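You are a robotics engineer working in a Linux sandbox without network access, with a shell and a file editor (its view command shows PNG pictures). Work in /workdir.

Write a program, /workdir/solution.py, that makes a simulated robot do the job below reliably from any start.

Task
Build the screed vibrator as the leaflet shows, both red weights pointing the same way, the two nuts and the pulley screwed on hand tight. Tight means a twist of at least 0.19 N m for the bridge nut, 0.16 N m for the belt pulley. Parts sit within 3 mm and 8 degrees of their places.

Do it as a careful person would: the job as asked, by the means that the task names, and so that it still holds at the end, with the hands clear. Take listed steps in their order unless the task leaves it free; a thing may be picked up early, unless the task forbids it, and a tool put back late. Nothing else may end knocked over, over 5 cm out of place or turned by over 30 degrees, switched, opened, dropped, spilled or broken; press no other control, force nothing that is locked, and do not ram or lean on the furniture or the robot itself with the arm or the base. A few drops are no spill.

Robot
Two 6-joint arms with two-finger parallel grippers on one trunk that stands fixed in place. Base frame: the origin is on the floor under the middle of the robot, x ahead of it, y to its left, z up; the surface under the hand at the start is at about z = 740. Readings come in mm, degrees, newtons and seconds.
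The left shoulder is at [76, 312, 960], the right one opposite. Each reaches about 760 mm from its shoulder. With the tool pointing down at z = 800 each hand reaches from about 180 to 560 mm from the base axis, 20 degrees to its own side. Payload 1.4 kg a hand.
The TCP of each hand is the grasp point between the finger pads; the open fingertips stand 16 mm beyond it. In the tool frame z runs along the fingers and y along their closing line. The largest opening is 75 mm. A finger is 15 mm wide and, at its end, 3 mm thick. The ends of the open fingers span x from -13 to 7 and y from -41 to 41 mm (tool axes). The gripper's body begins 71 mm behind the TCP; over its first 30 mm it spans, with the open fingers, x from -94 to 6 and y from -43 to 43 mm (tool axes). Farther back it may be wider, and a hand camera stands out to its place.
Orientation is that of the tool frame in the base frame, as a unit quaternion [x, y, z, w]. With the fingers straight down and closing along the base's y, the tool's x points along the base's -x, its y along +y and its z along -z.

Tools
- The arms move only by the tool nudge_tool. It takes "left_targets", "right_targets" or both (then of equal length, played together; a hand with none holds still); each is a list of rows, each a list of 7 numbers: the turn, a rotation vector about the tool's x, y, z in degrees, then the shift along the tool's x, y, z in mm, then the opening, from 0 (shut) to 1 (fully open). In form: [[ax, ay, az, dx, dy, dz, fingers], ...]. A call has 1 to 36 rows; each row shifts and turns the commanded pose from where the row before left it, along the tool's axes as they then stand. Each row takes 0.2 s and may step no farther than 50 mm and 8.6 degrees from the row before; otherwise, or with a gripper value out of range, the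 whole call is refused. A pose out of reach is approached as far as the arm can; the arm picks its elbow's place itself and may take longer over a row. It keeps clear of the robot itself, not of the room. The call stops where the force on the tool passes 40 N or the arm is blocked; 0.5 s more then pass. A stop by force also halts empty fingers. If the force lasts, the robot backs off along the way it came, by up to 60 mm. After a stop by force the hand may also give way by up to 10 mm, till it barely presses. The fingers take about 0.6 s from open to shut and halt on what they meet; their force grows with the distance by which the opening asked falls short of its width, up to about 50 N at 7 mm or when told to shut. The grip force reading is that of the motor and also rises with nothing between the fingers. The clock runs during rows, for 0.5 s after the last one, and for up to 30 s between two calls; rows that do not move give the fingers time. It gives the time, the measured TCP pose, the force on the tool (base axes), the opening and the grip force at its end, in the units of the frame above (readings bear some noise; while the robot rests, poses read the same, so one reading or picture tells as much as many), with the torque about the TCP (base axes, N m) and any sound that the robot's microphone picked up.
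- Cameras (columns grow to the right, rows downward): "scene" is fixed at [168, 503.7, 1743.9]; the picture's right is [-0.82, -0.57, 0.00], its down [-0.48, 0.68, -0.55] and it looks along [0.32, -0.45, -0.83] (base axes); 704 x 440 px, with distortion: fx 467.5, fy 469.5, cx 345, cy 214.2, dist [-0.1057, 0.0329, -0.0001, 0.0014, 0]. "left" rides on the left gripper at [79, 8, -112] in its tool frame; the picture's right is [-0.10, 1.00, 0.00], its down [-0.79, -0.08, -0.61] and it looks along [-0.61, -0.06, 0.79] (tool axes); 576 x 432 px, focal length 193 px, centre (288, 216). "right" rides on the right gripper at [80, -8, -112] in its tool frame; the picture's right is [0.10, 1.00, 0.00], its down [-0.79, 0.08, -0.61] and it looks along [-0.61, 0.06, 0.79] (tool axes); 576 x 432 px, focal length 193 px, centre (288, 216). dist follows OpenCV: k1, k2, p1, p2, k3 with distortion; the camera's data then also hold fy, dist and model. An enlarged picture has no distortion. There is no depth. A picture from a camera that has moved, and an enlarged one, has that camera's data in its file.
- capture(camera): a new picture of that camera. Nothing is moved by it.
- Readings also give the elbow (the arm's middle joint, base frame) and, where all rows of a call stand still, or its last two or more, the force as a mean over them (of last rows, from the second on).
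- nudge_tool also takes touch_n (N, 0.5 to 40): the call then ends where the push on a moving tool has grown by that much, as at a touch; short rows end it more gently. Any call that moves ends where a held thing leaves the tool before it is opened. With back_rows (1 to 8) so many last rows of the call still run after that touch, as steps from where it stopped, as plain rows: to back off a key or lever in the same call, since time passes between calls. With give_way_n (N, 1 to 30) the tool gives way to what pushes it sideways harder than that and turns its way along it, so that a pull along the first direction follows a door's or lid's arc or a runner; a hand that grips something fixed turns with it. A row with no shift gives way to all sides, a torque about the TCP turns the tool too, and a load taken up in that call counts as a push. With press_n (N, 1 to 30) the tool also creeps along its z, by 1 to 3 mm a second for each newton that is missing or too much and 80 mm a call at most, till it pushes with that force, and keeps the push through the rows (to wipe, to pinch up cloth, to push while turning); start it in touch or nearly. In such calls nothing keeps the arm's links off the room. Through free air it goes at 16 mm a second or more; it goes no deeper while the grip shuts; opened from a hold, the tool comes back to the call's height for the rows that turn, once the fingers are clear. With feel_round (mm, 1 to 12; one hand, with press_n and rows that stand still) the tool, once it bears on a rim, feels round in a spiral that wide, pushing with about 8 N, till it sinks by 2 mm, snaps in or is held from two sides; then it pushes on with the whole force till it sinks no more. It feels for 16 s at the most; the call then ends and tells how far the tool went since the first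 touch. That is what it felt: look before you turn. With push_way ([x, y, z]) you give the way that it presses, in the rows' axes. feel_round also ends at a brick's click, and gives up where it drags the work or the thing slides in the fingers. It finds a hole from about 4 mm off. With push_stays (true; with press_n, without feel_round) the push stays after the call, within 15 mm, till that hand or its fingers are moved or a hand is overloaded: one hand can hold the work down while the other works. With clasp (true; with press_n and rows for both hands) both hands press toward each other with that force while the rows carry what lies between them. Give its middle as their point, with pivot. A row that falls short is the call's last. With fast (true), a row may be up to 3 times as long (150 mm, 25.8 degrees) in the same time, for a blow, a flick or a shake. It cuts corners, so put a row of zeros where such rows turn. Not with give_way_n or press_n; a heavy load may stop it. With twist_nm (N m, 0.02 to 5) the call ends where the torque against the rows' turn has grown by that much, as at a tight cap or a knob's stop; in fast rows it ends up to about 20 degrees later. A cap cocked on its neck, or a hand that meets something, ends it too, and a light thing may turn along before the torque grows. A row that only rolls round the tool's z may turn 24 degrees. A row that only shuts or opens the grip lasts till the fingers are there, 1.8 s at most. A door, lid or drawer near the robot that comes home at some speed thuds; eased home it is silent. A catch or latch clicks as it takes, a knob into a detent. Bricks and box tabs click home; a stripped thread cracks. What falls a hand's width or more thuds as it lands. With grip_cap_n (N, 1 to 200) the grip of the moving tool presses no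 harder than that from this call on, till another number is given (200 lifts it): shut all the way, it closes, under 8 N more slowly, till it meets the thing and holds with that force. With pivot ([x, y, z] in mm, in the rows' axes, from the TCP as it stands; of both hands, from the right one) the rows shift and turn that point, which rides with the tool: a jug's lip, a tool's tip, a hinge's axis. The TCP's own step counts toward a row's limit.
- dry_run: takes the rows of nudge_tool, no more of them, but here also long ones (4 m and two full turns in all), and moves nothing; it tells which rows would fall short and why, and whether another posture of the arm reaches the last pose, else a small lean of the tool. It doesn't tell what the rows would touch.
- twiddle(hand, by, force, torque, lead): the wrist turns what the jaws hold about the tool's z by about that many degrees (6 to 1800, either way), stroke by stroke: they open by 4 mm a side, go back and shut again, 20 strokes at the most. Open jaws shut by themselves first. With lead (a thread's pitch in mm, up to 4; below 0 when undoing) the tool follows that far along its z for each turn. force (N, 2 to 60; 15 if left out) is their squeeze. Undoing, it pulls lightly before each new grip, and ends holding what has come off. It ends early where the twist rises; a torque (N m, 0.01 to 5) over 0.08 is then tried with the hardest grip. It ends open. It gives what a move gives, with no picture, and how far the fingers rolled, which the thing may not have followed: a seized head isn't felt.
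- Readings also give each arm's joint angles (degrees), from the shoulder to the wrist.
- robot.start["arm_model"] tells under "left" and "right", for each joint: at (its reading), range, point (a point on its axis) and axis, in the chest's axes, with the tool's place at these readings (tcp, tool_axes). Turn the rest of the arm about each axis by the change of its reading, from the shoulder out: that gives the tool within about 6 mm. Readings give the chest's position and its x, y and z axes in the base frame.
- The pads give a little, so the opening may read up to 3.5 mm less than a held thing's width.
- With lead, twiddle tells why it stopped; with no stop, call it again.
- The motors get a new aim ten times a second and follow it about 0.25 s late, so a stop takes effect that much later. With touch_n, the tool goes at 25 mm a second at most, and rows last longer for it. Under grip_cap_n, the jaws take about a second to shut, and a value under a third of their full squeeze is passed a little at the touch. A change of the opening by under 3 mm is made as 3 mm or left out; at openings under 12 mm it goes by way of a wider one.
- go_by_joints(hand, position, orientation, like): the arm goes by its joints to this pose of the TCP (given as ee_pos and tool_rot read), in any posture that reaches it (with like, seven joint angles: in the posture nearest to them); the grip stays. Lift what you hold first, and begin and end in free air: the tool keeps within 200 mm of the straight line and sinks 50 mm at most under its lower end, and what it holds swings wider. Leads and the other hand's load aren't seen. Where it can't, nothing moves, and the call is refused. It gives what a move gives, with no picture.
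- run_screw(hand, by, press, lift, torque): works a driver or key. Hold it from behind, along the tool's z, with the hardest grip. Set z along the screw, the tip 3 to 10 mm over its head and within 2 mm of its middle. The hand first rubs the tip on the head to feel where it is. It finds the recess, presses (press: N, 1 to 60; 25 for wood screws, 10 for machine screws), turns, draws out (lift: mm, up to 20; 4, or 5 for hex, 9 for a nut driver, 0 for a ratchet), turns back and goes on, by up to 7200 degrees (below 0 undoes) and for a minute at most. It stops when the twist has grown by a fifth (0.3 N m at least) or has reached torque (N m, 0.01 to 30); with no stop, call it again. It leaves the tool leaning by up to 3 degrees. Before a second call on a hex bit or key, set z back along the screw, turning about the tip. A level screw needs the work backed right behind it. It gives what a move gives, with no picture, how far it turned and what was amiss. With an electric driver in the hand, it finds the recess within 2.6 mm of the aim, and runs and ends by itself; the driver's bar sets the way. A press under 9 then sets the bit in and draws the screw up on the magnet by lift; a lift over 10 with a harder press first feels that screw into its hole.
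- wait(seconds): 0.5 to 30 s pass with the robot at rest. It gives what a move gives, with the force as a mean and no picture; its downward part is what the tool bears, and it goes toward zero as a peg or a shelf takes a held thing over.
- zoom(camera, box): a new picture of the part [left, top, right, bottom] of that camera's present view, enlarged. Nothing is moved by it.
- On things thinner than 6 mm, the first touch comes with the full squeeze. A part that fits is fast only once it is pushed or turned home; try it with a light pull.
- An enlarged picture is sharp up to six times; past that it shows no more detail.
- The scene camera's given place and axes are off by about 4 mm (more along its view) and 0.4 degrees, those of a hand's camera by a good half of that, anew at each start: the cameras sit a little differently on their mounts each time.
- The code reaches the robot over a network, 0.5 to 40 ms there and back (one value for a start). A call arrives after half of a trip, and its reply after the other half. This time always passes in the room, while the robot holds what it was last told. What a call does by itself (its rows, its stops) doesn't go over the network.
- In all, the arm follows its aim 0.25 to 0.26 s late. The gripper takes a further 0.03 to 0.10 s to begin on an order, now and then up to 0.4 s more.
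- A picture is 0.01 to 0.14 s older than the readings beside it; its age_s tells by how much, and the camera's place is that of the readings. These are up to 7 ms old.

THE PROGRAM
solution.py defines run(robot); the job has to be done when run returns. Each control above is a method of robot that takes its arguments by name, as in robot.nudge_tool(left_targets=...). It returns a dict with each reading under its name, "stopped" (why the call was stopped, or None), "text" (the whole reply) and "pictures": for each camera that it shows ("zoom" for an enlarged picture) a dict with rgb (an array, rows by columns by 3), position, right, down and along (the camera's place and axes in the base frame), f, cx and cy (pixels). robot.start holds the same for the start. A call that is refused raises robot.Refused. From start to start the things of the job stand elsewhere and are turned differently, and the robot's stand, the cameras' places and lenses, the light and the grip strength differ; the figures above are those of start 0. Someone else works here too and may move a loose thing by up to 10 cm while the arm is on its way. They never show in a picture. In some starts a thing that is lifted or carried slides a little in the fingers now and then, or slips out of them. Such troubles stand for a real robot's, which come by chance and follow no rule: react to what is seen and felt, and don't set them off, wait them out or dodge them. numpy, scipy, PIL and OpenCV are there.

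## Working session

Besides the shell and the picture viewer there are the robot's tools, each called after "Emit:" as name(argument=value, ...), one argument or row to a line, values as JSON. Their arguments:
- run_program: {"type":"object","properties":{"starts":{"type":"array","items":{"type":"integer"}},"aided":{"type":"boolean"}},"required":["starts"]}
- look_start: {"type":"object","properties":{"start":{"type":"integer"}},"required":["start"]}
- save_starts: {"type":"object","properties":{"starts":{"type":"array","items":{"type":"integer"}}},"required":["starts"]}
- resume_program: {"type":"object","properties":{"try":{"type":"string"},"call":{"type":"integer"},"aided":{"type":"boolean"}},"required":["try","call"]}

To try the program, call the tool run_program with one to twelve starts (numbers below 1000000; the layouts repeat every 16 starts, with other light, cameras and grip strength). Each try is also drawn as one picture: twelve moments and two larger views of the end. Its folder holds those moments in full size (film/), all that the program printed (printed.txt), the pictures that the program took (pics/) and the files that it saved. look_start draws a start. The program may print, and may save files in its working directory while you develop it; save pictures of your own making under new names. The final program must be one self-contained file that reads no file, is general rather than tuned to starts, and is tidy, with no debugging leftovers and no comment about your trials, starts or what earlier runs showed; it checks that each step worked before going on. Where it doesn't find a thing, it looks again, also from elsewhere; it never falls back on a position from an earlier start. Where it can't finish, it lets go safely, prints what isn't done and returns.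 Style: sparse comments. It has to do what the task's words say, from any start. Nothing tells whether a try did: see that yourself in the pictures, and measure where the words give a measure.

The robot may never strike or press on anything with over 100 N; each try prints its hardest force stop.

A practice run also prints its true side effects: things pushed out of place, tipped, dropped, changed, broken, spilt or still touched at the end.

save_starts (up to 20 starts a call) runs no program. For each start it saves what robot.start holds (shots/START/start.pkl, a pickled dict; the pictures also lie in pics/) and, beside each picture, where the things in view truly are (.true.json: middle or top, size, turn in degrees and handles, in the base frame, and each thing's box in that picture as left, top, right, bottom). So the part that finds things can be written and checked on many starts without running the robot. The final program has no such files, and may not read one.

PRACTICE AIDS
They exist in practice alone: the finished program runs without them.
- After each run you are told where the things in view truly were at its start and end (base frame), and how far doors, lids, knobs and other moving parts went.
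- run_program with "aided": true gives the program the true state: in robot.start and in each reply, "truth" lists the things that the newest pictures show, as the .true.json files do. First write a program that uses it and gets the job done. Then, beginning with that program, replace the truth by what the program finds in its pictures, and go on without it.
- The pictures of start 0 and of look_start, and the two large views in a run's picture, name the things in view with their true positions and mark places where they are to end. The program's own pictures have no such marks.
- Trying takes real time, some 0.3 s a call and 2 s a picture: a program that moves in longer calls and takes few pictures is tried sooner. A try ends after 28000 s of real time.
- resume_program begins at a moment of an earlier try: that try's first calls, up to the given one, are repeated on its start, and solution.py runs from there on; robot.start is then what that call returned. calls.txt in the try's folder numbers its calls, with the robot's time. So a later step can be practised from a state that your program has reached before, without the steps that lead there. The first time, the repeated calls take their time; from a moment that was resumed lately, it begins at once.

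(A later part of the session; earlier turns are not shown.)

```bash
cd /workdir; cat src/d_hand.py src/e_bench.py
```

```text
# ---------------------------------------------------------------- one arm

STIFFNESS = np.array([80, 80, 80, 10, 10, 10]) * 1000 * np.radians(1) ** 2    # N mm per square degree
TWIST_STOP, SLIP_STOP = "torque", "left the tool"


class Hand:
    """An arm with its gripper and camera. Poses are true ones unless they are called readings."""

    def __init__(self, robot, name):
        self.robot, self.name, self.side = robot, name, SIDE[name]
        self.note(robot.start)
        self.command, self.jaws = self.reading, FULL_OPENING
        self.mount = inv(self.reading) @ View(robot.start["pictures"][name]).told
        self.eye, self.flange, self.offsets = self.mount, np.eye(4), np.zeros(6)
        self.fix = np.eye(4)      # what the last picture of the base adds to the model
        self.held = None
        self.parked, self.resting = False, True

    def note(self, reply):
        n = self.name
        if n + "_ee_pos" in reply:
            self.reading = frame(Rotation.from_quat(reply[n + "_tool_rot"]).as_matrix(), reply[n + "_ee_pos"])
            self.opening, self.angles = reply[n + "_opening"], reply[n + "_joint angles"]
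            self.force, self.torque = np.array(reply[n + "_ft_force"]), np.array(reply[n + "_torque"])

    def model(self, joints):
        return forward(self.side, joints + self.offsets) @ self.flange

    def pose(self):
        return self.fix @ self.model(inverse(self.side, self.reading))

    def joints_for(self, T):
        return inverse(self.side, inv(self.fix) @ T @ inv(self.flange)) - self.offsets

    def reading_for(self, T):
        return forward(self.side, self.joints_for(T))

    def margin(self, T):
        return joint_margin(self.side, self.joints_for(T))

    def rows(self, readings):
        """Rows at the controller's resolution; the command follows them."""
        rows = []
        for target in readings:
            D = inv(self.command) @ target
            turn, step = rotvec(D).round(2), D[:3, 3].round(1)
            self.command = self.command @ frame(rot(turn), step)
            rows.append([float(v) for v in (*turn, *step, self.jaws / FULL_OPENING)])
        return rows

    def play(self, readings, **options):
        """Commands these readings row by row; tells why the arm stopped early, if it did."""
        self.parked, self.resting = False, False
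        readings = [reachable(self.side, T) for T in readings]
        path = [T for A, B in zip([self.command, *readings], readings) for T in between(A, B, 45, 8.3)]
        for i in range(0, len(path), 36):
            before = self.command
            try:
                reply = self.robot.nudge_tool(**{self.name + "_targets": self.rows(path[i:i + 36])}, **options)
            except self.robot.Refused as refusal:
                self.command = before
                raise Trouble(f"a move was refused ({refusal})") from None
            self.note(reply)
            if "out of reach" in reply["text"]: log("REACH", [l[:200] for l in reply["text"].split("\n") if "out of reach" in l])  #DBG
            if stopped := reply["stopped"] or "out of reach" in reply["text"] and "out of reach":
                self.command = self.reading
                if "torque" not in stopped: log("stopped", self.name, stopped[:110])  #DBG
                if not any(cause in stopped for cause in (TWIST_STOP, SLIP_STOP)):
                    self.rebase()
                if self.held and SLIP_STOP in stopped:
                    raise Trouble(f"the {self.held.kind.name} slipped out")
                return stopped
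        return ""

    def rebase(self):
        """Makes the present pose the command, which is not known once rows have fallen short."""
        with suppress(self.robot.Refused):
            self.note(self.robot.go_by_joints(hand=self.name, position=self.reading[:3, 3].tolist(), like=list(self.angles),
                                              orientation=Rotation.from_matrix(self.reading[:3, :3]).as_quat().tolist()))

    def rest(self):
        """Waits till the soft arm has stopped swinging."""
        for _ in range(6):
            if self.resting:
                break
            before = self.reading
            self.note(self.robot.wait(seconds=0.5))
            change = inv(before) @ self.reading
            self.resting = norm(change[:3, 3]) < 0.5 and norm(rotvec(change)) < 0.15
            if not self.resting: log("swinging", norm(change[:3, 3]), norm(rotvec(change)))  #DBG

    def drive(self, postures, **options):
        return self.play([forward(self.side, q) for q in postures], **options)

    def jacobian(self, q, point):
        """How a point of the tool moves per degree of each joint."""
        return np.array([apply(self.fix @ self.model(q + e), point) - apply(self.fix @ self.model(q - e), point)
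                         for e in np.eye(6) / 2]).T

    def leaning(self, q, point, force):
        """The joints' command with which, standing at q, a point of the tool pushes with this force."""
        return q + self.jacobian(q, point).T @ force / STIFFNESS

    def blend(self, postures, rows=4):
        """Drives through postures, coming over to them from the present command in so many rows."""
        gap = inverse(self.side, self.command) - postures[0]
        return self.drive([q + gap * max(0, 1 - i / rows) for i, q in enumerate(postures, 1)])

    def push(self, point, force):
        return self.blend([self.leaning(inverse(self.side, self.reading), point, force)] * 6)

    def stir(self, T, point, force, aside, twist=0.0, rows=4):
        """Pushes from a pose, turning about the point and circling with a side force that swells and fades."""
        postures = []
        for share in np.r_[0, 0, np.linspace(0, 1, 28), 1]:
            q = self.joints_for(about(apply(T, point), rz(twist * share)) @ T)
            c, s = cos_sin(1200 * share)
            postures.append(self.leaning(q, point, force + aside * np.sin(np.pi * share) * rz(q[0]) @ (c, s / 2, 0)))
        return self.blend(postures, rows)

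    def slide(self, move, step=12.0):
        """Moves by a displacement given in the room's axes, keeping the command's lead."""
        here = self.pose()
        lead = self.reading @ inv(self.command)
        return self.play([inv(lead) @ self.reading_for(T) for T in eased(here, move @ here, step, 6)])

    def lower(self, point, way, most, force):
        """Moves a point of the tool along a way till it is held back with about this force, or has gone that far."""
        J = self.jacobian(inverse(self.side, self.reading), point).T @ way
        lag = force * J @ (J / STIFFNESS) + 1.5
        start, sent, gone = apply(self.pose(), point), 0.0, 0.0
        while gone < most and sent - gone < lag:
            step = min(10, lag + 2.5 - max(0, sent - gone))
            if self.slide(shift(*(step * way)), 3.5):
                break
            sent, gone = sent + step, (apply(self.pose(), point) - start) @ way
        return gone

    def turn(self, centre, angle, rise=0.0, step=8.0, down=0.0, aside=0.0, **options):
        """Turns about the upright through the centre, pushing down and along the jaws' closing line."""
        n = int(np.ceil(abs(angle) / step))
        poses = [shift(z=rise * i / n) @ about(centre, rz(angle * i / n)) @ self.pose() for i in [*range(1, n + 1), n]]
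        return self.drive([self.leaning(self.joints_for(T), PAD, aside * T[:3, 1] - down * UP) for T in poses], **options)

    def pull(self, point, move, down):
        """Draws a point of the tool along while it bears down."""
        self.push(point, -down * UP)
        poses, force = between(self.pose(), shift(*move) @ self.pose(), 5, 5), down * (0.4 * move / norm(move) - UP)
        return self.blend([self.leaning(self.joints_for(T), point, force) for T in poses + poses[-1:]])

    def heading(self):
        return bearing_of(self.pose()[:, 1]) - 90

    def error(self, goal, point=(0, 0, 0)):
        """How far a point of the tool and the tool's axes are from where the goal has them."""
        self.rest()
        here = self.pose()
        return apply(goal, point) - apply(here, point), rotvec(goal @ inv(here))

    def lead(self):
        return inverse(self.side, self.command) - inverse(self.side, self.reading)

    def swoop(self, joints, rise):
        """Comes down to a command always by the same path, which makes the joints' lag repeat."""
        end, aside = forward(self.side, joints), rz(joints[0])[:, 1] * 0.35
        path = [shift(*(rise * (h * UP + max(0, 2 * h - 1) * aside))) @ end for h in (1, 0.8, 0.58, 0.39, 0.24, 0.13, 0.05, 0)]
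        return self.play(between(self.command, path[0], 10, 4) + path)

    def settle(self, goal, within=1.0, tries=5, step=12.0):
        for _ in range(tries):
            miss, turn = self.error(goal)
            if norm(miss) < within and norm(turn) < within:
                return True
            if self.slide(goal @ inv(self.pose()), step):
                return False
        return norm(self.error(goal)[0]) < 2 * within

    def swing(self, waypoints):
        """Goes through joint waypoints."""
        path, q = [], inverse(self.side, self.command)
        for target in waypoints:
            for n in range(1, 400):
                leg = [forward(self.side, q + (target - q) * i / n) for i in range(n + 1)]
                steps = [inv(A) @ B for A, B in zip(leg, leg[1:])]
                if all(norm(D[:3, 3]) < 36 and np.trace(D[:3, :3]) > 1 + 2 * cos_sin(7.5)[0] for D in steps):
                    break
            path, q = path + leg[1:], target
        return self.play(path + path[-1:] * 2)

    def set_jaws(self, width):
        self.jaws = float(np.clip(width, 0, FULL_OPENING))
        self.play([self.command] * 2)

    def grips(self, kind):
        return abs(self.opening - kind.width + 1) < 4

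    def view_of(self, picture):
        view = View(picture)
        view.hand, view.joints = self, inverse(self.side, view.told @ inv(self.mount))
        view.blockers = [(gripper_hulls(self.opening), inv(self.eye))]
        if self.held:
            view.blockers.append((self.held.kind.shape, inv(self.eye) @ self.held.in_hand))
        return view

    def zoom(self, left, top, width):
        width = int(np.clip(width, 96, 576)) // 4 * 4
        left, top = int(np.clip(left, 0, 576 - width)), int(np.clip(top, 0, 432 - width * 3 // 4))
        self.rest()
        reply = self.robot.zoom(camera=self.name, box=[left, top, left + width, top + width * 3 // 4])
        return self.view_of(reply["pictures"]["zoom"])

    def look(self, point, radius):
        """A picture enlarged around a ball in the room."""
        self.rest()
        X = apply(inv(self.pose() @ self.eye), point)
        u, v = (288, 216) + 193.4 * X[:2] / max(X[2], 20)
        width = np.clip(2.7 * 193.4 * radius * norm(X) / max(X[2], 20) ** 2, 96, 576)
        return self.zoom(u - width / 2, v - width * 3 / 8, width)

    def camera(self, view):
        return self.fix @ self.model(view.joints) @ self.eye

    def find_fingers(self):
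        """Places the camera relative to the fingertips."""
        view, start = self.zoom(180, 135, 216), inv(self.mount)
        view.blockers = []
        nudges = [np.zeros(3), *(3.5 * s * axis for axis in np.eye(3) for s in (-1, 1))]
        fit = max((view.refine(finger_edges(self.opening), start @ shift(*d), (0.1, 0.1, 0.1, 4, 4, 4),
                               (8, 6, 4, 3, 2, 1.5, 1, 1), prior=start) for d in nudges), key=lambda f: f.quality)
        log("fingers", self.name, fit.quality, (self.mount @ fit.pose)[:3, 3])  #DBG
        keep("fingers", view, finger_edges(self.opening), fit.pose)  #DBG
        if fit.quality > 0.5:
            self.eye = inv(fit.pose)
        return fit.quality > 0.5


# ---------------------------------------------------------------- what is where

@dataclass(eq=False)
class Part:
    kind: Kind
    pose: np.ndarray
    state: str = "loose"         # loose, held, fitted, lost or fixture
    grip: np.ndarray = None      # the tool's pose in its axes, as planned
    in_hand: np.ndarray = None   # its pose in the tool's axes, as measured
    quality: float = 1.0         # of the fit that identified it

    def middle(self):
        return apply(self.pose, (*self.kind.middle, self.kind.height / 2))

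    def boxes(self):
        return [(self.pose @ T, half, radius) for T, half, radius in self.kind.boxes]


ROBOT_BOXES = [box(130, 402, 700, 880, at=(52, 0)), drum(45, 860, 1800),
               *(box(138, 36, 700, 900, 12, (52, 396 * s)) for s in (-1, 1)),
               *(drum(50, 860, 1010, (60, 300 * s)) for s in (-1, 1))]


def posture(side, swing, reach, height, tilt):
    """Joint angles with the TCP that far from the shoulder, at that height over the bench."""
    p = shoulder(side) * (1, 1, 0) + rz(swing) @ (reach, 0, NOMINAL_BENCH + height)
    return inverse(side, frame(tool_axes(swing, tilt), p))


def yellow(rgb):
    r, g, b = cv2.GaussianBlur(rgb, (0, 0), 1).astype(float).transpose(2, 0, 1) + 1
    return (b < 0.3 * r) & (g > 0.6 * r) & (g < 0.95 * r) & (r > 70)


class Bench:
    """Knows the base, the parts and the obstacles, and moves the hands among them."""

    def __init__(self, robot):
        self.robot = robot
        self.hands = [Hand(robot, name) for name in SIDE]
        self.base, self.level = None, NOMINAL_BENCH
        self.parts, self.clutter, self.sightings = [], [], []
        self.landmarks = []   # fitted parts that have become one with the base
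        self.ground = None    # lines around the bench top
        self.failures = []    # postures at which something went wrong

    def obstacles(self, without=(), robot=True):
        boxes = self.clutter + ROBOT_BOXES * robot
        for part in [self.base, *self.parts]:
            if part and part.state not in ("held", "lost") and part not in without:
                boxes += part.boxes()
        return Obstacles(boxes, self.level)

    def supports(self, points, margin):
        return (points[:, :2] @ self.ground[:, :2].T + self.ground[:, 2]).max(1) < -margin

    def grounded(self, pose):
        return shift(z=self.level - pose[2, 3]) @ pose

    def height_to_clear(self, pose):
        """How far a thing at this pose has to rise to be above the studs and the shaft, if it is on the base."""
        x, y, z = apply(inv(self.base.pose), pose[:3, 3])
        return SHAFT_TOP + 20 - z if abs(x) < 30 and abs(y) < 95 else 0.0

    def screens(self, view, without=()):
        """The things that may hide others in this view."""
        into = inv(view.hand.camera(view))
        return [(p.kind.shape, into @ p.pose) for p in [self.base, *self.parts]
                if p and p.state not in ("held", "lost") and p not in without and view.meets(apply(into, p.middle()), p.kind.bulk)]

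    # ---- calibration

    def calibrate(self):
        """Fits the joint offsets and the base's pose to all sightings of the base."""
        yaw0, origin = bearing_of(self.base.pose[:, 0]), self.base.pose[:3, 3].copy()
        spread = np.tile([2.5] * 6 + [0.25] * 3 + [0.8] * 3, 2)

        def adopt(x):
            self.base.pose, self.level = frame(rz(yaw0 + x[3]), origin + x[:3]), origin[2] + x[2]
            for hand, v in zip(self.hands, x[4:].reshape(2, 12)):
                hand.offsets, hand.flange, hand.fix = v[:6], frame(rot(v[6:9]), v[9:]), np.eye(4)

        def misses(x):
            adopt(x)
            out = [x[4:] / spread, [(self.level - NOMINAL_BENCH) / 4]]
            for hand, joints, seen in self.sightings:
                E = inv(self.base.pose) @ hand.model(joints) @ hand.eye @ seen
                out += [np.degrees([E[2, 1], E[0, 2], E[1, 0]]) / 0.2, E[:3, 3] / 1.2]
            return np.concatenate(out)

        x = np.r_[np.zeros(4), np.ravel([np.r_[h.offsets, rotvec(h.flange), h.flange[:3, 3]] for h in self.hands])]
        fit = least_squares(misses, x, loss="soft_l1", f_scale=2.0, max_nfev=25, ftol=1e-4, x_scale="jac")
        adopt(fit.x)
        log("cal", len(self.sightings), self.base.pose[:3, 3], bearing_of(self.base.pose[:, 0]), fit.fun[25:].std())  #DBG

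    def spot_base(self):
        """The biggest yellow patch on the bench."""
        best, cell = (5000.0, None), 4.0
        x, y = np.meshgrid(np.arange(-100, 900, cell), np.arange(-900, 900, cell))
        ground = np.dstack([x, y, np.full(x.shape, NOMINAL_BENCH + 12)])
        near = np.hypot(x - 60, abs(y) - 300) < 680
        for swing, tilt in ((-15, 28), (25, 28), (-15, 12), (25, 12), (60, 20)):
            for hand in self.hands:
                hand.swing([posture(hand.side, swing * hand.side, 290, 330, tilt)])
                view = hand.zoom(0, 0, 576)
                X = apply(inv(hand.camera(view)), ground)
                mask = (view.sample(view.pixels(X), yellow(view.rgb).astype(np.uint8)) > 0) & view.covers(X) & near
                mask = cv2.morphologyEx(mask.astype(np.uint8), cv2.MORPH_CLOSE, np.ones((5, 5)))
                count, labels = cv2.connectedComponents(mask)
                for label in range(1, count):
                    if (labels == label).sum() * cell ** 2 > best[0]:
                        best = (labels == label).sum() * cell ** 2, ground[labels == label].mean(0)
                self.park(hand)
            log("yellow", swing, tilt, best)  #DBG
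            if best[0] > 14000:
                break
        if best[1] is None:
            raise Trouble("the base plate is not in sight")
        return best[1] * (1, 1, 0) + NOMINAL_BENCH * UP

    def viewpoint(self, hand, point, turn, tilt, roll, height):
        """Joints that bring the point into the free part of the picture, or None."""
        radial = bearing_of(point - shoulder(hand.side))
        for more in range(0, 46, 5):
            R = tool_axes(radial + turn * (1 - more / 60), tilt + more) @ rx(roll)
            ray = R @ (-0.26, 0, 0.97)
            eye = R @ hand.eye[:3, 3]
            if ray[2] > -0.35:
                break
            T = frame(R, point - eye + ray * (height + eye[2]) / ray[2])
            far = norm((T[:3, 3] - shoulder(hand.side))[:2]) > 215
            if hand.margin(T) > 4 and far and Obstacles(ROBOT_BOXES, 0).clearance(apply(T, BODY_CLOUD)) > 30:
                return hand.joints_for(T)
        return None

    def sight_base(self, hand, radius, turns, lifts):
        view = hand.look(self.base.pose[:3, 3] + 35 * UP, 105 + radius / 2)
        guess = inv(hand.camera(view)) @ self.base.pose
        fit = view.locate(BASE, guess, radius, (6, 6, 10, 30, 30, 30), turns, lifts, cell=2.2, count=4)
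        log("base", hand.name, fit.quality, fit.seen)  #DBG
        keep("base", view, BASE.shape, fit.pose)  #DBG
        if fit.quality < 0.58 or fit.seen < 0.5:
            return False
        if not self.sightings:
            T = hand.camera(view) @ fit.pose
            if T[:2, 0] @ T[:2, 3] < 0:
                fit.pose, T = fit.pose @ spin(180), T @ spin(180)
            self.base.pose = frame(rz(bearing_of(T[:, 0])), T[:3, 3])
        self.sightings.append((hand, view.joints, fit.pose))
        self.calibrate()
        return True

    def get_bearings(self):
        for hand in self.hands:
            hand.set_jaws(FULL_OPENING)
        self.base = Part(BASE, shift(*self.spot_base()), "fixture")
        views = [(0, 15, 0, 210), (35, 15, 0, 190), (-35, 15, 0, 190), (0, -5, 0, 190), (0, 38, 0, 180),
                 (15, 20, 22, 230), (-15, 20, -22, 230), (0, 10, 0, 280)]
        for hand in sorted(self.hands, key=lambda h: norm(shoulder(h.side) - self.base.pose[:3, 3])):
            good, knows_fingers = 0, False
            for spec in views:
                joints = self.viewpoint(hand, self.base.pose[:3, 3], *spec)
                if joints is None:
                    continue
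                hand.swing([joints])
                knows_fingers = knows_fingers or hand.find_fingers()
                turns = range(0, 180, 5) if not self.sightings else range(-8, 9, 4) if good < 2 else (-2, 2)
                good += self.sight_base(hand, 90 if good == 0 else 35, turns, (-24, -12, 0, 12, 24) if good < 2 else (-8, 0, 8))
                if good == 7:
                    break
            self.park(hand)
        if len(self.sightings) < 3:
            raise Trouble("the base plate could not be measured")

    def orient(self, hand, share=0.1):
        """Corrects the hand's pose by a picture of the base, if that share of it is in view."""
        view = hand.look(self.base.pose[:3, 3] + 45 * UP, 105)
        fixture = replace(BASE, shape=BASE.shape + [Moved(body, inv(self.base.pose) @ part.pose)
                                                    for part in self.landmarks for body in part.kind.shape])
        others, spread = self.screens(view, [self.base, *self.landmarks]), (2, 2, 2, 6, 6, 6)
        guess = inv(hand.camera(view)) @ self.base.pose
        fit = view.refine(fixture.shape, guess, spread, others=others)
        if fit.quality < 0.65:
            wider = view.locate(fixture, guess, 15, spread, (-2, 0, 2), (-5, 0, 5), 1.5, others)
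            fit = wider if wider.quality > fit.quality + 0.03 else fit
        keep("orient", view, fixture.shape, fit.pose, others)  #DBG
        log("orient", fit.quality, fit.seen, (inv(guess) @ fit.pose)[:3, 3], rotvec(inv(guess) @ fit.pose))  #DBG
        correction = norm((fit.pose - guess)[:3, 3])
        if fit.quality < np.interp(correction, (4, 12), (0.5, 0.64)) or fit.seen < share:
            return False
        hand.fix = self.base.pose @ inv(hand.model(view.joints) @ hand.eye @ fit.pose)
        return True

    # ---- moving about

    def cloud(self, hand):
        points = gripper_cloud(hand.opening)
        return np.vstack([points, apply(hand.held.in_hand, hand.held.kind.surface)]) if hand.held else points

    def raised(self, hand, joints, rise, reach=np.inf):
        """The posture with the tool higher up and within a reach, drawn in or tilted as far as the joints need it."""
        T = forward(hand.side, joints)
        inward, least = -rz(joints[0])[:, 0], max(0, norm((T[:3, 3] - shoulder(hand.side))[:2]) - reach)
        for back in least + np.arange(0, 80, 5):
            q = inverse(hand.side, shift(*(rise * UP + back * inward)) @ T)
            if q[2] > 28:
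                break
        q[3] = min(q[3], 84)
        return q

    def travel(self, hand, joints):
        """Goes to a posture over the lowest route that is clear."""
        for other in self.hands:
            if other is not hand:
                self.park(other)
        self.route(hand, joints)

    def route(self, hand, joints):
        obstacles, cloud = self.obstacles(), self.cloud(hand)
        start = inverse(hand.side, hand.reading)

        def gap(q):
            points = apply(hand.model(q), cloud)
            return min(obstacles.clearance(points), points[:, 2].min() - self.level)

        def slack(waypoints):
            worst = np.inf
            for a, b in zip([start, *waypoints], waypoints):
                n = int(max(abs(b - a)[:3].max() / 2.5, abs(b - a).max() / 6)) + 1
                for i in range(1, n + 1):
                    q = a + (b - a) * i / n
                    wanted = min(28, *(g - 2 + 0.5 * abs(q - end).max() for end, g in ends))
                    worst = min(worst, gap(q) - wanted)
                    if worst < best[0]:
                        return worst
            return worst

        ends, best = [(q, gap(q)) for q in (start, joints)], (-np.inf, None)
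        heights = [hand.model(q)[2, 3] - self.level for q in (start, joints)]
        for reach, level in product((None, 320, 260), (0, 90, 130, 175, 220, 270, 320)):
            legs = [[self.raised(hand, q, level - h)] if level > h + 5 else [] for q, h in zip((start, joints), heights)]
            inner = [self.raised(hand, q, max(0, level - h), reach) for q, h in zip((start, joints), heights) if reach]
            waypoints = [*legs[0], *inner, *legs[1], joints]
            if all(joint_margin(hand.side, q) > 0 for q in inner):
                best = max(best, (slack(waypoints), waypoints), key=lambda b: b[0])
            if best[0] >= 0 or best[0] > -6 and level == 320:
                break
        if best[0] < -14:
            raise Trouble("there is no clear way for the arm")
        if hand.swing(best[1]):
            raise Trouble("the arm was stopped on its way")

    def park(self, hand):
        if not hand.parked:
            joints = posture(hand.side, 75 * hand.side, 260, 320, 15)
            self.route(hand, joints)
            hand.parked = True
```

```bash
cd /workdir; cat src/f_survey.py src/g_plan.py
```

```text
# ---------------------------------------------------------------- finding the parts

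CELL = 6.0
FARTHEST = 770.0


def round_kernel(size):
    return cv2.getStructuringElement(cv2.MORPH_ELLIPSE, (size, size))


class Colours:
    """Where a picture shows the wood of the bench, and how much redder than that it is."""

    def __init__(self, rgb):
        c = np.log(cv2.GaussianBlur(rgb, (0, 0), 1.0).astype(np.float32) + 6)
        red, blue, light = c[..., 0] - c[..., 1], c[..., 2] - c[..., 1], c[..., 1]
        likely = (red > 0.07) & (red < 0.5) & (blue < -0.22) & (blue > -0.75) & (light > 3.9)
        enough = likely.mean() > 0.04
        self.red, blue, light = (v - (np.median(v[likely]) if enough else 9) for v in (red, blue, light))
        woody = (abs(self.red) < 0.075) & (abs(blue) < 0.2) & (light > -0.6) & (light < 0.45)
        woody = cv2.morphologyEx(woody.astype(np.uint8), cv2.MORPH_OPEN, np.ones((3, 3)))
        _, labels, stats, _ = cv2.connectedComponentsWithStats(woody, connectivity=4)
        self.wood = (stats[:, cv2.CC_STAT_AREA] > 0.015 * woody.size)[labels] & (woody > 0)

    def suit(self, kind, mask):
        filled = mask & ~self.wood
        if filled.sum() < (0.2 if kind.name in ("shaft", "block") else 0.35) * max(mask.sum(), 20):
            return False
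        return ((self.red[filled] > 0.3).mean() > 0.45) == (kind is WEIGHT)


class Survey:
    """Finds the loose things and the clutter as what is not bare wood."""

    def __init__(self, bench):
        self.bench = bench
        self.grid = np.stack(np.meshgrid(np.arange(-250, 1000, CELL), np.arange(-1200, 1200, CELL), 0), -1)[:, :, 0]
        self.reach = np.hypot(self.grid[..., 0] - 60, abs(self.grid[..., 1]) - 300)
        self.seen, self.bare = (np.zeros(self.reach.shape, bool) for _ in range(2))
        self.bulk = 41    # pixels; narrower things are split off the big patches

    def missing(self):
        there = [part.kind.name for part in self.bench.parts if part.state != "lost"]
        return [name for name, count in PARTS_LIST.items() if there.count(name) < count]

    def sweep(self, stations):
        bench = self.bench
        for hand in bench.hands:
            for swing, reach, height, tilt in stations:
                joints = posture(hand.side, swing * hand.side, reach, height, tilt)
                if norm((shoulder(hand.side) + rz(joints[0]) @ (reach + 90, 0, 0) - bench.base.pose[:3, 3])[:2]) < 640:
                    self.visit(hand, joints)

    def everything(self):
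        for turn, self.bulk in ((0, 41), (18, 81), (-12, 61), (8, 101)):
            stations = [(swing + turn, *rest) for i, swing in enumerate((-38, 0, 38, 76))
                        for rest in ((260, 255, -3), (430, 275, 16))[::-1 if i % 2 else 1]]
            self.sweep(stations)
            self.map_clutter()
            if not self.missing():
                return
        raise Trouble("not found: " + ", ".join(self.missing()))

    def search(self, hand):
        """Looks for the lost parts, first around where they were."""
        bench = self.bench
        for part in bench.parts:
            for turn, tilt, height, self.bulk in ((0, 10, 190, 61), (35, 10, 230, 101), (-35, 10, 230, 81), (0, 0, 280, 41)):
                if part.state != "lost" or part.kind.name not in self.missing():
                    break
                place = (*part.middle()[:2], bench.level)
                for looker in sorted(bench.hands, key=lambda h: h is not hand):
                    joints = bench.viewpoint(looker, np.array(place), turn, tilt, 0, height)
                    if joints is not None and self.visit(looker, joints):
                        break
        if self.missing():
            self.everything()

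    def visit(self, hand, joints):
        hand.fix, hand.jaws = np.eye(4), FULL_OPENING
        try:
            self.bench.travel(hand, joints)
        except Trouble:
            return False
        self.look_around(hand)
        return True

    def look_around(self, hand):
        view, bench = hand.zoom(108, 0, 360), self.bench
        camera, colours = hand.camera(view), Colours(view.rgb)
        fingers = view.silhouette(view.blockers, 4)
        X = apply(inv(camera), self.grid + bench.level * UP)
        uv = view.pixels(X)
        seen = view.covers(X) & (view.sample(uv, fingers.astype(np.uint8)) == 0) & (X[..., 2] < 800)
        self.seen |= seen
        self.bare |= seen & (view.sample(uv, colours.wood.astype(np.uint8)) > 0)
        for part in bench.parts:
            mask = view.silhouette([(part.kind.shape, inv(camera) @ part.pose)]) & ~fingers
            if part.state == "loose" and mask.sum() > 200 and colours.wood[mask].mean() > 0.9:
                part.state = "lost"
        tried = []
        while spots := [s for s in self.blobs(view, colours, fingers) if all(norm(s[0] - uv) > 8 for uv in tried)]:
            tried.append(spots[0][0])
            self.identify(hand, view, colours, *spots[0])
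        keep_mask("around", view, colours, bench, tried)  #DBG

    def on_level(self, view, uv, height):
        camera = view.hand.camera(view)
        rays = np.c_[(np.atleast_2d(uv) - view.centre) / view.f, np.ones(np.size(uv) // 2)] @ camera[:3, :3].T
        return camera[:3, 3] + rays * (self.bench.level + height - camera[2, 3]) / np.minimum(rays[:, 2:], -0.01)

    def blobs(self, view, colours, fingers):
        """Middle (pixel) and radius (mm) of the patches that no known thing explains, biggest first."""
        odd = (~colours.wood | fingers) & ~view.silhouette(self.bench.screens(view), 6)
        _, labels, stats, _ = cv2.connectedComponentsWithStats(odd.astype(np.uint8))
        big = (odd & (stats[:, cv2.CC_STAT_AREA] > 20000)[labels]).astype(np.uint8)
        bulk = cv2.dilate(cv2.erode(big, round_kernel(self.bulk)), round_kernel(self.bulk + 12))
        odd &= ~fingers & (bulk == 0)
        count, labels = cv2.connectedComponents(cv2.morphologyEx(odd.astype(np.uint8), cv2.MORPH_OPEN, np.ones((4, 4))))
        found, eye = [], view.hand.camera(view)[:3, 3]
        for label in range(1, count):
            uv = np.argwhere(labels == label)[:, ::-1].astype(float)
            ground = self.on_level(view, uv[::3], 10)[:, :2]
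            middle = ground.mean(0)
            radius = np.linalg.norm(ground - middle, axis=1).max()
            inside = uv.min() > 2 and (view.size - uv.max(0)).min() > 3
            within = min(norm(middle - shoulder(side)[:2]) for side in (-1, 1)) < FARTHEST + radius
            steep = norm(middle - eye[:2]) < 1.4 * (eye[2] - self.bench.level)
            if len(uv) > 50 and 8 < radius < 150 and inside and within and steep:
                found.append((len(uv), uv.mean(0), radius))
        return [hit[1:] for hit in sorted(found, key=lambda hit: -hit[0])]

    def identify(self, hand, wide, colours, uv, radius):
        bench = self.bench
        view = hand.look(self.on_level(wide, uv, 10)[0], max(radius + 22, 70))
        into, others, best = inv(hand.camera(view)), bench.screens(view), (0.0, None, None)
        for kind in (BEARING, SHAFT, LYING_SHAFT, WEIGHT, SPACER, BRIDGE, NUT, PULLEY, BLOCK):
            if radius < 0.25 * kind.radius:
                continue
            spot = self.on_level(wide, uv, kind.height * 0.6)[0] * (1, 1, 0) + bench.level * UP
            slack = min(radius, 50) + 0.3 * max(kind.radius, kind.height)
            turns = np.arange(0, kind.period or 1, min(10, 300 / kind.radius))
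            fit = view.locate(kind, into @ shift(*spot) @ inv(shift(*kind.middle)), slack, (0.8, 0.8, 8, 12, 12, 4), turns,
                              (-4, 4), max(1.0, slack / 35), others)
            if fit.quality > best[0] and fit.seen > 0.5 and colours.suit(kind, wide.silhouette([(kind.shape, fit.pose)])):
                best = fit.quality, kind, fit.pose
            log("   try", kind.name, fit.quality, fit.seen)  #DBG
        quality, kind, pose = best
        log("blob", self.on_level(wide, uv, 10)[0], radius, kind and kind.name, quality)  #DBG
        if kind: keep("blob", view, kind.shape, pose, others)  #DBG
        if kind and quality > kind.sure:
            self.enter(Part(kind, bench.grounded(upright(inv(into) @ pose)), quality=quality))

    def enter(self, new):
        """Takes a sighting for the part that it most likely is, else for a new one."""
        def away(part):
            return norm((part.middle() - new.middle())[:2])

        for part in self.bench.parts:
            if part.state == "loose" and part.kind.name != new.kind.name and away(part) < 24:
                if part.quality > new.quality:
                    return
                part.state = "lost"
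        mates = [part for part in self.bench.parts if part.kind.name == new.kind.name]
        loose = [part for part in mates if part.state == "loose"]
        choice = [part for part in loose if away(part) < 35] or [part for part in mates if part.state == "lost"]
        if not choice and len(mates) < PARTS_LIST.get(new.kind.name, 1):
            self.bench.parts.append(new)
        elif choice := choice or [part for part in loose if part.quality < new.quality - 0.15]:
            part = min(choice, key=away)
            part.kind, part.pose, part.state, part.quality = new.kind, new.pose, "loose", new.quality

    def map_clutter(self):
        """What hides the bench from every side counts as a tall obstacle."""
        bench = self.bench
        _, labels, stats, _ = cv2.connectedComponentsWithStats(self.bare.astype(np.uint8))
        top = labels == 1 + stats[1:, cv2.CC_STAT_AREA].argmax()
        bench.ground, bench.clutter = ConvexHull(self.grid[top][:, :2]).equations, []
        hidden = self.seen & ~self.bare & (self.reach < FARTHEST + 100) & (self.reach > 300)
        hidden[hidden] = bench.supports(self.grid[hidden], 0)
        hidden[hidden] = bench.obstacles().gaps(self.grid[hidden] + (bench.level + 5) * UP).min(0) > 12
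        count, labels, stats, _ = cv2.connectedComponentsWithStats(cv2.erode(hidden.astype(np.uint8), np.ones((3, 3))))
        for label in range(1, count):
            if stats[label, cv2.CC_STAT_AREA] * CELL ** 2 > 2500:
                cells = self.grid[labels == label][:, :2]
                rows = cells[:, 1] // (3 * CELL)
                for strip in (cells[rows == row] for row in np.unique(rows)):
                    half = np.ptp(strip, axis=0) / 2 + 1.5 * CELL
                    bench.clutter.append(box(*half, bench.level, bench.level + 265, CELL, (strip.min(0) + strip.max(0)) / 2))
        log("clutter", len(bench.clutter))  #DBG


# ---------------------------------------------------------------- choosing grips

BEST_RATE = 15.6
STEEPEST_FIT = 36
PRESS_JAWS = 28.0
RELEASE_GAP = 4.5
DRAG_TILTS, DRAG_ROLLS = (-10, 15, 30, 38, 44, 50, 58), (0, -55, 55, -85, 85, -108, 108)


def grip_on(kind, turn, tilt):
    """The tool's pose in the part's axes."""
    R = tool_axes(turn, tilt)
    p = (*kind.grip_at, 0) - R @ PAD
    return frame(R, (*p[:2], kind.tip - (TIP_CORNERS @ R[2]).min()))


def lowest_tip(R):
    heights = TIP_CORNERS @ R[2]
    return TIP_CORNERS[heights < heights.min() + 1].mean(0)


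def touching(R, point):
    return frame(R, point - R @ lowest_tip(R))


def hover_over(kind):
    return max(45.0, kind.height - kind.tip + 16)


def screwing_jaws(kind):
    return min(kind.width + 22, FULL_OPENING)


def steps_to(height, start=0.0):
    return tuple(np.linspace(start, height, int((height - start) / 22) + 2))


@dataclass
class Plan:
    score: float
    hand: Hand
    grip: np.ndarray
    gap: float = 0.0         # beside each finger before the grip
    goal: np.ndarray = None
    action: str = "move"     # move it on the bench, fit it, or drag it
    stroke: float = 0.0      # how far the hand can turn it there


def best_of(plans):
    return max(filter(None, plans), key=lambda plan: plan.score, default=None)


class Planner:
    """Rates hand poses for one part among the things as they lie now."""

    def __init__(self, bench, part, slack=0.0):
        self.bench, self.part, self.kind, self.slack = bench, part, part.kind, slack
        self.others, self.rated = bench.obstacles([part]), {}

    def rate(self, hand, T, opening, rises):
        """Higher is better; None if the hand cannot move along the upright line there."""
        key = hand.name, opening, rises, (T[:3] * (50, 50, 50, 1)).round().astype(int).tobytes()
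        if key not in self.rated:
            self.rated[key] = None
            joints = [hand.joints_for(shift(z=rise) @ T) for rise in (rises[0], rises[-1])]
            margin = min(joint_margin(hand.side, q) for q in joints)
            if margin < -self.slack:
                return None
            cloud = apply(T, gripper_cloud(opening))
            room = cloud[ABOVE_TIPS, 2].min() - self.bench.level - 3
            for rise in rises:
                room = min(room, self.others.clearance(cloud + rise * UP, 14))
                if room < 2.5 - self.slack:
                    return None
            failed = sum(who is hand and abs(q - joints[0]).max() < 14 for who, q in self.bench.failures)
            self.rated[key] = (min(room, 12) - 0.5 * max(0, 7 - room) + 0.3 * min(margin, 12)
                               - 0.02 * abs(joints[0][4:]).sum() - 5 * failed)
        return self.rated[key]

    def turns(self):
        return self.kind.grip_turns or range(0, 360, 10)

    def grips(self, steepest=90):
        own = Obstacles(self.kind.boxes, 0)
        for turn, tilt in product(self.turns(), self.kind.tilts):
            grip = grip_on(self.kind, turn, tilt)
            if tilt <= steepest and own.clearance(apply(grip, BODY_CLOUD)) > 4:
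                yield grip, -0.08 * abs(tilt - 20) - 0.3 * max(0, tilt - 29)

    def picking(self, hand, grip, pose):
        """Score and gap beside each finger for taking the part from that pose, or None."""
        rises = (0, 14, max(hover_over(self.kind), self.bench.height_to_clear(pose)))
        for gap, cost in ((7.0, 0), (4.0, 3)):
            score = self.rate(hand, pose @ grip, min(self.kind.width + 2 * gap, FULL_OPENING), rises)
            if score is not None:
                sight = np.linspace(apply(pose @ grip, hand.eye[:3, 3]) + 18 * UP, apply(pose, (*self.kind.middle, self.kind.height)), 20)
                return score - cost - 0.6 * (8 - max(0, self.others.clearance(sight, 8))), gap
        return None

    def placing(self, hand, grip, goals, rises):
        """Score and goal for the best of the goals, or None."""
        rated = [(self.rate(hand, goal @ grip, self.kind.width + 2 * RELEASE_GAP, rises), goal) for goal in goals]
        return max((r for r in rated if r[0] is not None), key=lambda r: r[0], default=None)

    def starts(self):
        return [Plan(found[0] + merit, hand, grip, gap=found[1]) for hand in self.bench.hands
                for grip, merit in self.grips() if (found := self.picking(hand, grip, self.part.pose))]

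    def finishes(self, goals, rises, action="fit"):
        return [Plan(found[0] + merit, hand, grip, goal=found[1], action=action) for hand in self.bench.hands
                for grip, merit in self.grips(STEEPEST_FIT) if (found := self.placing(hand, grip, goals, rises))]

    def standing(self):
        """Finishes that stand the lying shaft up on the bench."""
        spots = [self.spots([side])[:1] for side in SIDE.values()]
        goals = [frame(rz(yaw), spot) @ inv(LAID_DOWN) for spot in sum(spots, []) for yaw in range(0, 360, 15)]
        return self.finishes(goals, steps_to(62), "move")

    def screwing(self, seat, rises):
        """Finishes from which the hand can turn the part by a long stroke, clockwise."""
        kind, plans = self.kind, []
        for hand, tilt in product(self.bench.hands, (15, 22, 29, 36)):
            headings = bearing_of(seat - shoulder(hand.side)) + np.arange(120, -121, -5)
            tools = [shift(*seat) @ grip_on(kind, heading, tilt) for heading in headings]
            scores = [self.rate(hand, T, screwing_jaws(kind), (0, 15)) for T in tools]
            windows = [(min(first, *scores[i:i + n]) + stroke / 6 - 20, headings[i], stroke)
                       for stroke in range(60, 121, kind.period or 30) for n in [stroke // 5 + 1] for i in range(len(scores) - n + 1)
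                       if None not in scores[i:i + n] and (first := self.rate(hand, tools[i], screwing_jaws(kind), rises)) is not None]
            if windows:
                score, heading, stroke = max(windows)
                plans += [Plan(score - 0.15 * abs(tilt - 22), hand, grip_on(kind, turn, tilt), 0, frame(rz(heading - turn), seat),
                               "fit", stroke) for turn in self.turns()]
        return [plan for plan in plans if plan.stroke == max(p.stroke for p in plans)]

    def from_pose(self, pose, finishes):
        """The best of these finishes that can begin at the pose."""
        best = None
        for plan in sorted(finishes, key=lambda p: -p.score):
            if best and plan.score + BEST_RATE < best.score:
                break
            if found := self.picking(plan.hand, plan.grip, pose):
                best = best_of([best, replace(plan, score=plan.score + found[0], gap=found[1])])
        return best

    def to_pose(self, pose, starts):
        """The best of these starts that can end at the pose on the bench, or at one that looks the same."""
        best, goals = None, [pose @ spin(turn) for turn in range(0, 360, self.kind.period or 10)]
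        for plan in sorted(starts, key=lambda p: -p.score):
            if best and plan.score + BEST_RATE < best.score + 1:
                break
            if found := self.placing(plan.hand, plan.grip, goals, (0, hover_over(self.kind))):
                best = best_of([best, replace(plan, score=plan.score + found[0], goal=found[1])])
        return best

    def spots(self, sides, shun=None):
        """Free places on the bench, those first that suit the arms on these sides."""
        grid = np.array(list(product(range(140, 640, 25), range(-700, 701, 25), [self.bench.level + 10])))
        room = self.others.gaps(grid).min(0) - self.kind.radius
        reach = np.array([np.linalg.norm((grid - shoulder(side))[:, :2], axis=1) for side in sides])
        cost = abs(reach - 370).max(0) + 0.1 * np.linalg.norm(grid - self.part.middle(), axis=1) - 2 * np.minimum(room, 55)
        usable = (room > 18) & self.bench.supports(grid, self.kind.radius + 50)
        if shun is not None:
            usable &= np.linalg.norm(grid - shun, axis=1) > 150 + self.kind.radius
        return [grid[i] - 10 * UP for i in np.argsort(cost) if usable[i]]

    def poses_at(self, spot):
        return [frame(rz(yaw), spot) @ inv(shift(*self.kind.middle)) for yaw in range(0, self.kind.period or 1, 15)]

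    def detour(self, starts, finishes):
        """The first leg of a way over the bench, which changes the hand or the part's heading."""
        best = None
        for n, spot in enumerate(self.spots({best_of(plans).hand.side for plans in (starts, finishes)})[:60:2]):
            for pose in self.poses_at(spot):
                second = self.from_pose(pose, finishes)
                first = second and self.to_pose(pose, starts)
                best = best_of([best, first and replace(first, score=first.score + second.score)])
            if best and n >= 3:
                break
        return best

    def aside(self, starts, shun=None):
        """A way to any free place."""
        for spot in self.spots([best_of(starts).hand.side], shun)[:60:2]:
            if plan := best_of(self.to_pose(pose, starts) for pose in self.poses_at(spot)):
                return plan
        return None

    def clearing(self, shun):
        """Any way of getting the part away from a point."""
        starts = self.starts()
        return starts and self.aside(starts, shun) or self.kind.name != "shaft" and self.dragging()

    def pressing(self, point, height, force, jaws):
        """A hand pose, in place of the grip, with both fingertips on either side of the point."""
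        plans = []
        for hand, heading, tilt in product(self.bench.hands, range(0, 360, 10), (13, 20, 27, 34)):
            T = touching(tool_axes(heading, tilt), point)
            score = self.rate(hand, T, jaws, steps_to(height))
            if score is not None:
                q = hand.joints_for(T)
                margin = joint_margin(hand.side, hand.leaning(q, lowest_tip(T[:3, :3]), -force * UP))
                plans.append(Plan(score - 0.2 * abs(tilt - 18) - 0.1 * abs(q[4]) + min(margin - 3, 0), hand, T))
        return best_of(plans)

    def dragging(self):
        """A straight pull with the shut fingers on top of the part, to a place nearer by or with more room."""
        kind, pose, middle = self.kind, self.part.pose, self.part.middle()
        body, moves = apply(pose, kind.surface), []
        least = min(self.others.clearance(body) - 1, 8)
        for way in np.c_[arc(1, 0, 345, 24), np.zeros(24)]:
            for length in range(10, 141, 10):
                room = self.others.clearance(body + length * way, 45)
                if room < least or not self.bench.supports((middle + length * way)[None], kind.radius + 40)[0]:
                    break
                reach = min(norm((middle + length * way - shoulder(side))[:2]) for side in SIDE.values())
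                if length >= 40:
                    moves.append((room - 0.4 * max(0, reach - 590) - 0.4 * max(0, 260 - reach) - 0.08 * length, length, way))
        for _, length, way in sorted(moves, key=lambda move: -move[0])[:80]:
            plans = []
            for rim, hand, turn, tilt, roll in product((-1, 1), self.bench.hands, (0, -15, 15), DRAG_TILTS, DRAG_ROLLS):
                contact = middle + kind.height / 2 * UP + rim * 0.38 * kind.width * way
                T = touching(tool_axes(bearing_of(middle - shoulder(hand.side)) + turn, tilt, roll), contact)
                scores = (self.rate(hand, shift(*(length * share * way)) @ T, 0, (0, 35)) for share in (0, 1, 0.33, 0.67))
                if len(scores := list(takewhile(lambda score: score is not None, scores))) == 4:
                    plans.append(Plan(min(scores) - 0.1 * abs(tilt - 15) - 2 * rim, hand, inv(pose) @ T, 0,
                                      shift(*(length * way)) @ pose, "drag"))
            if plans:
                return best_of(plans)
        return None
```

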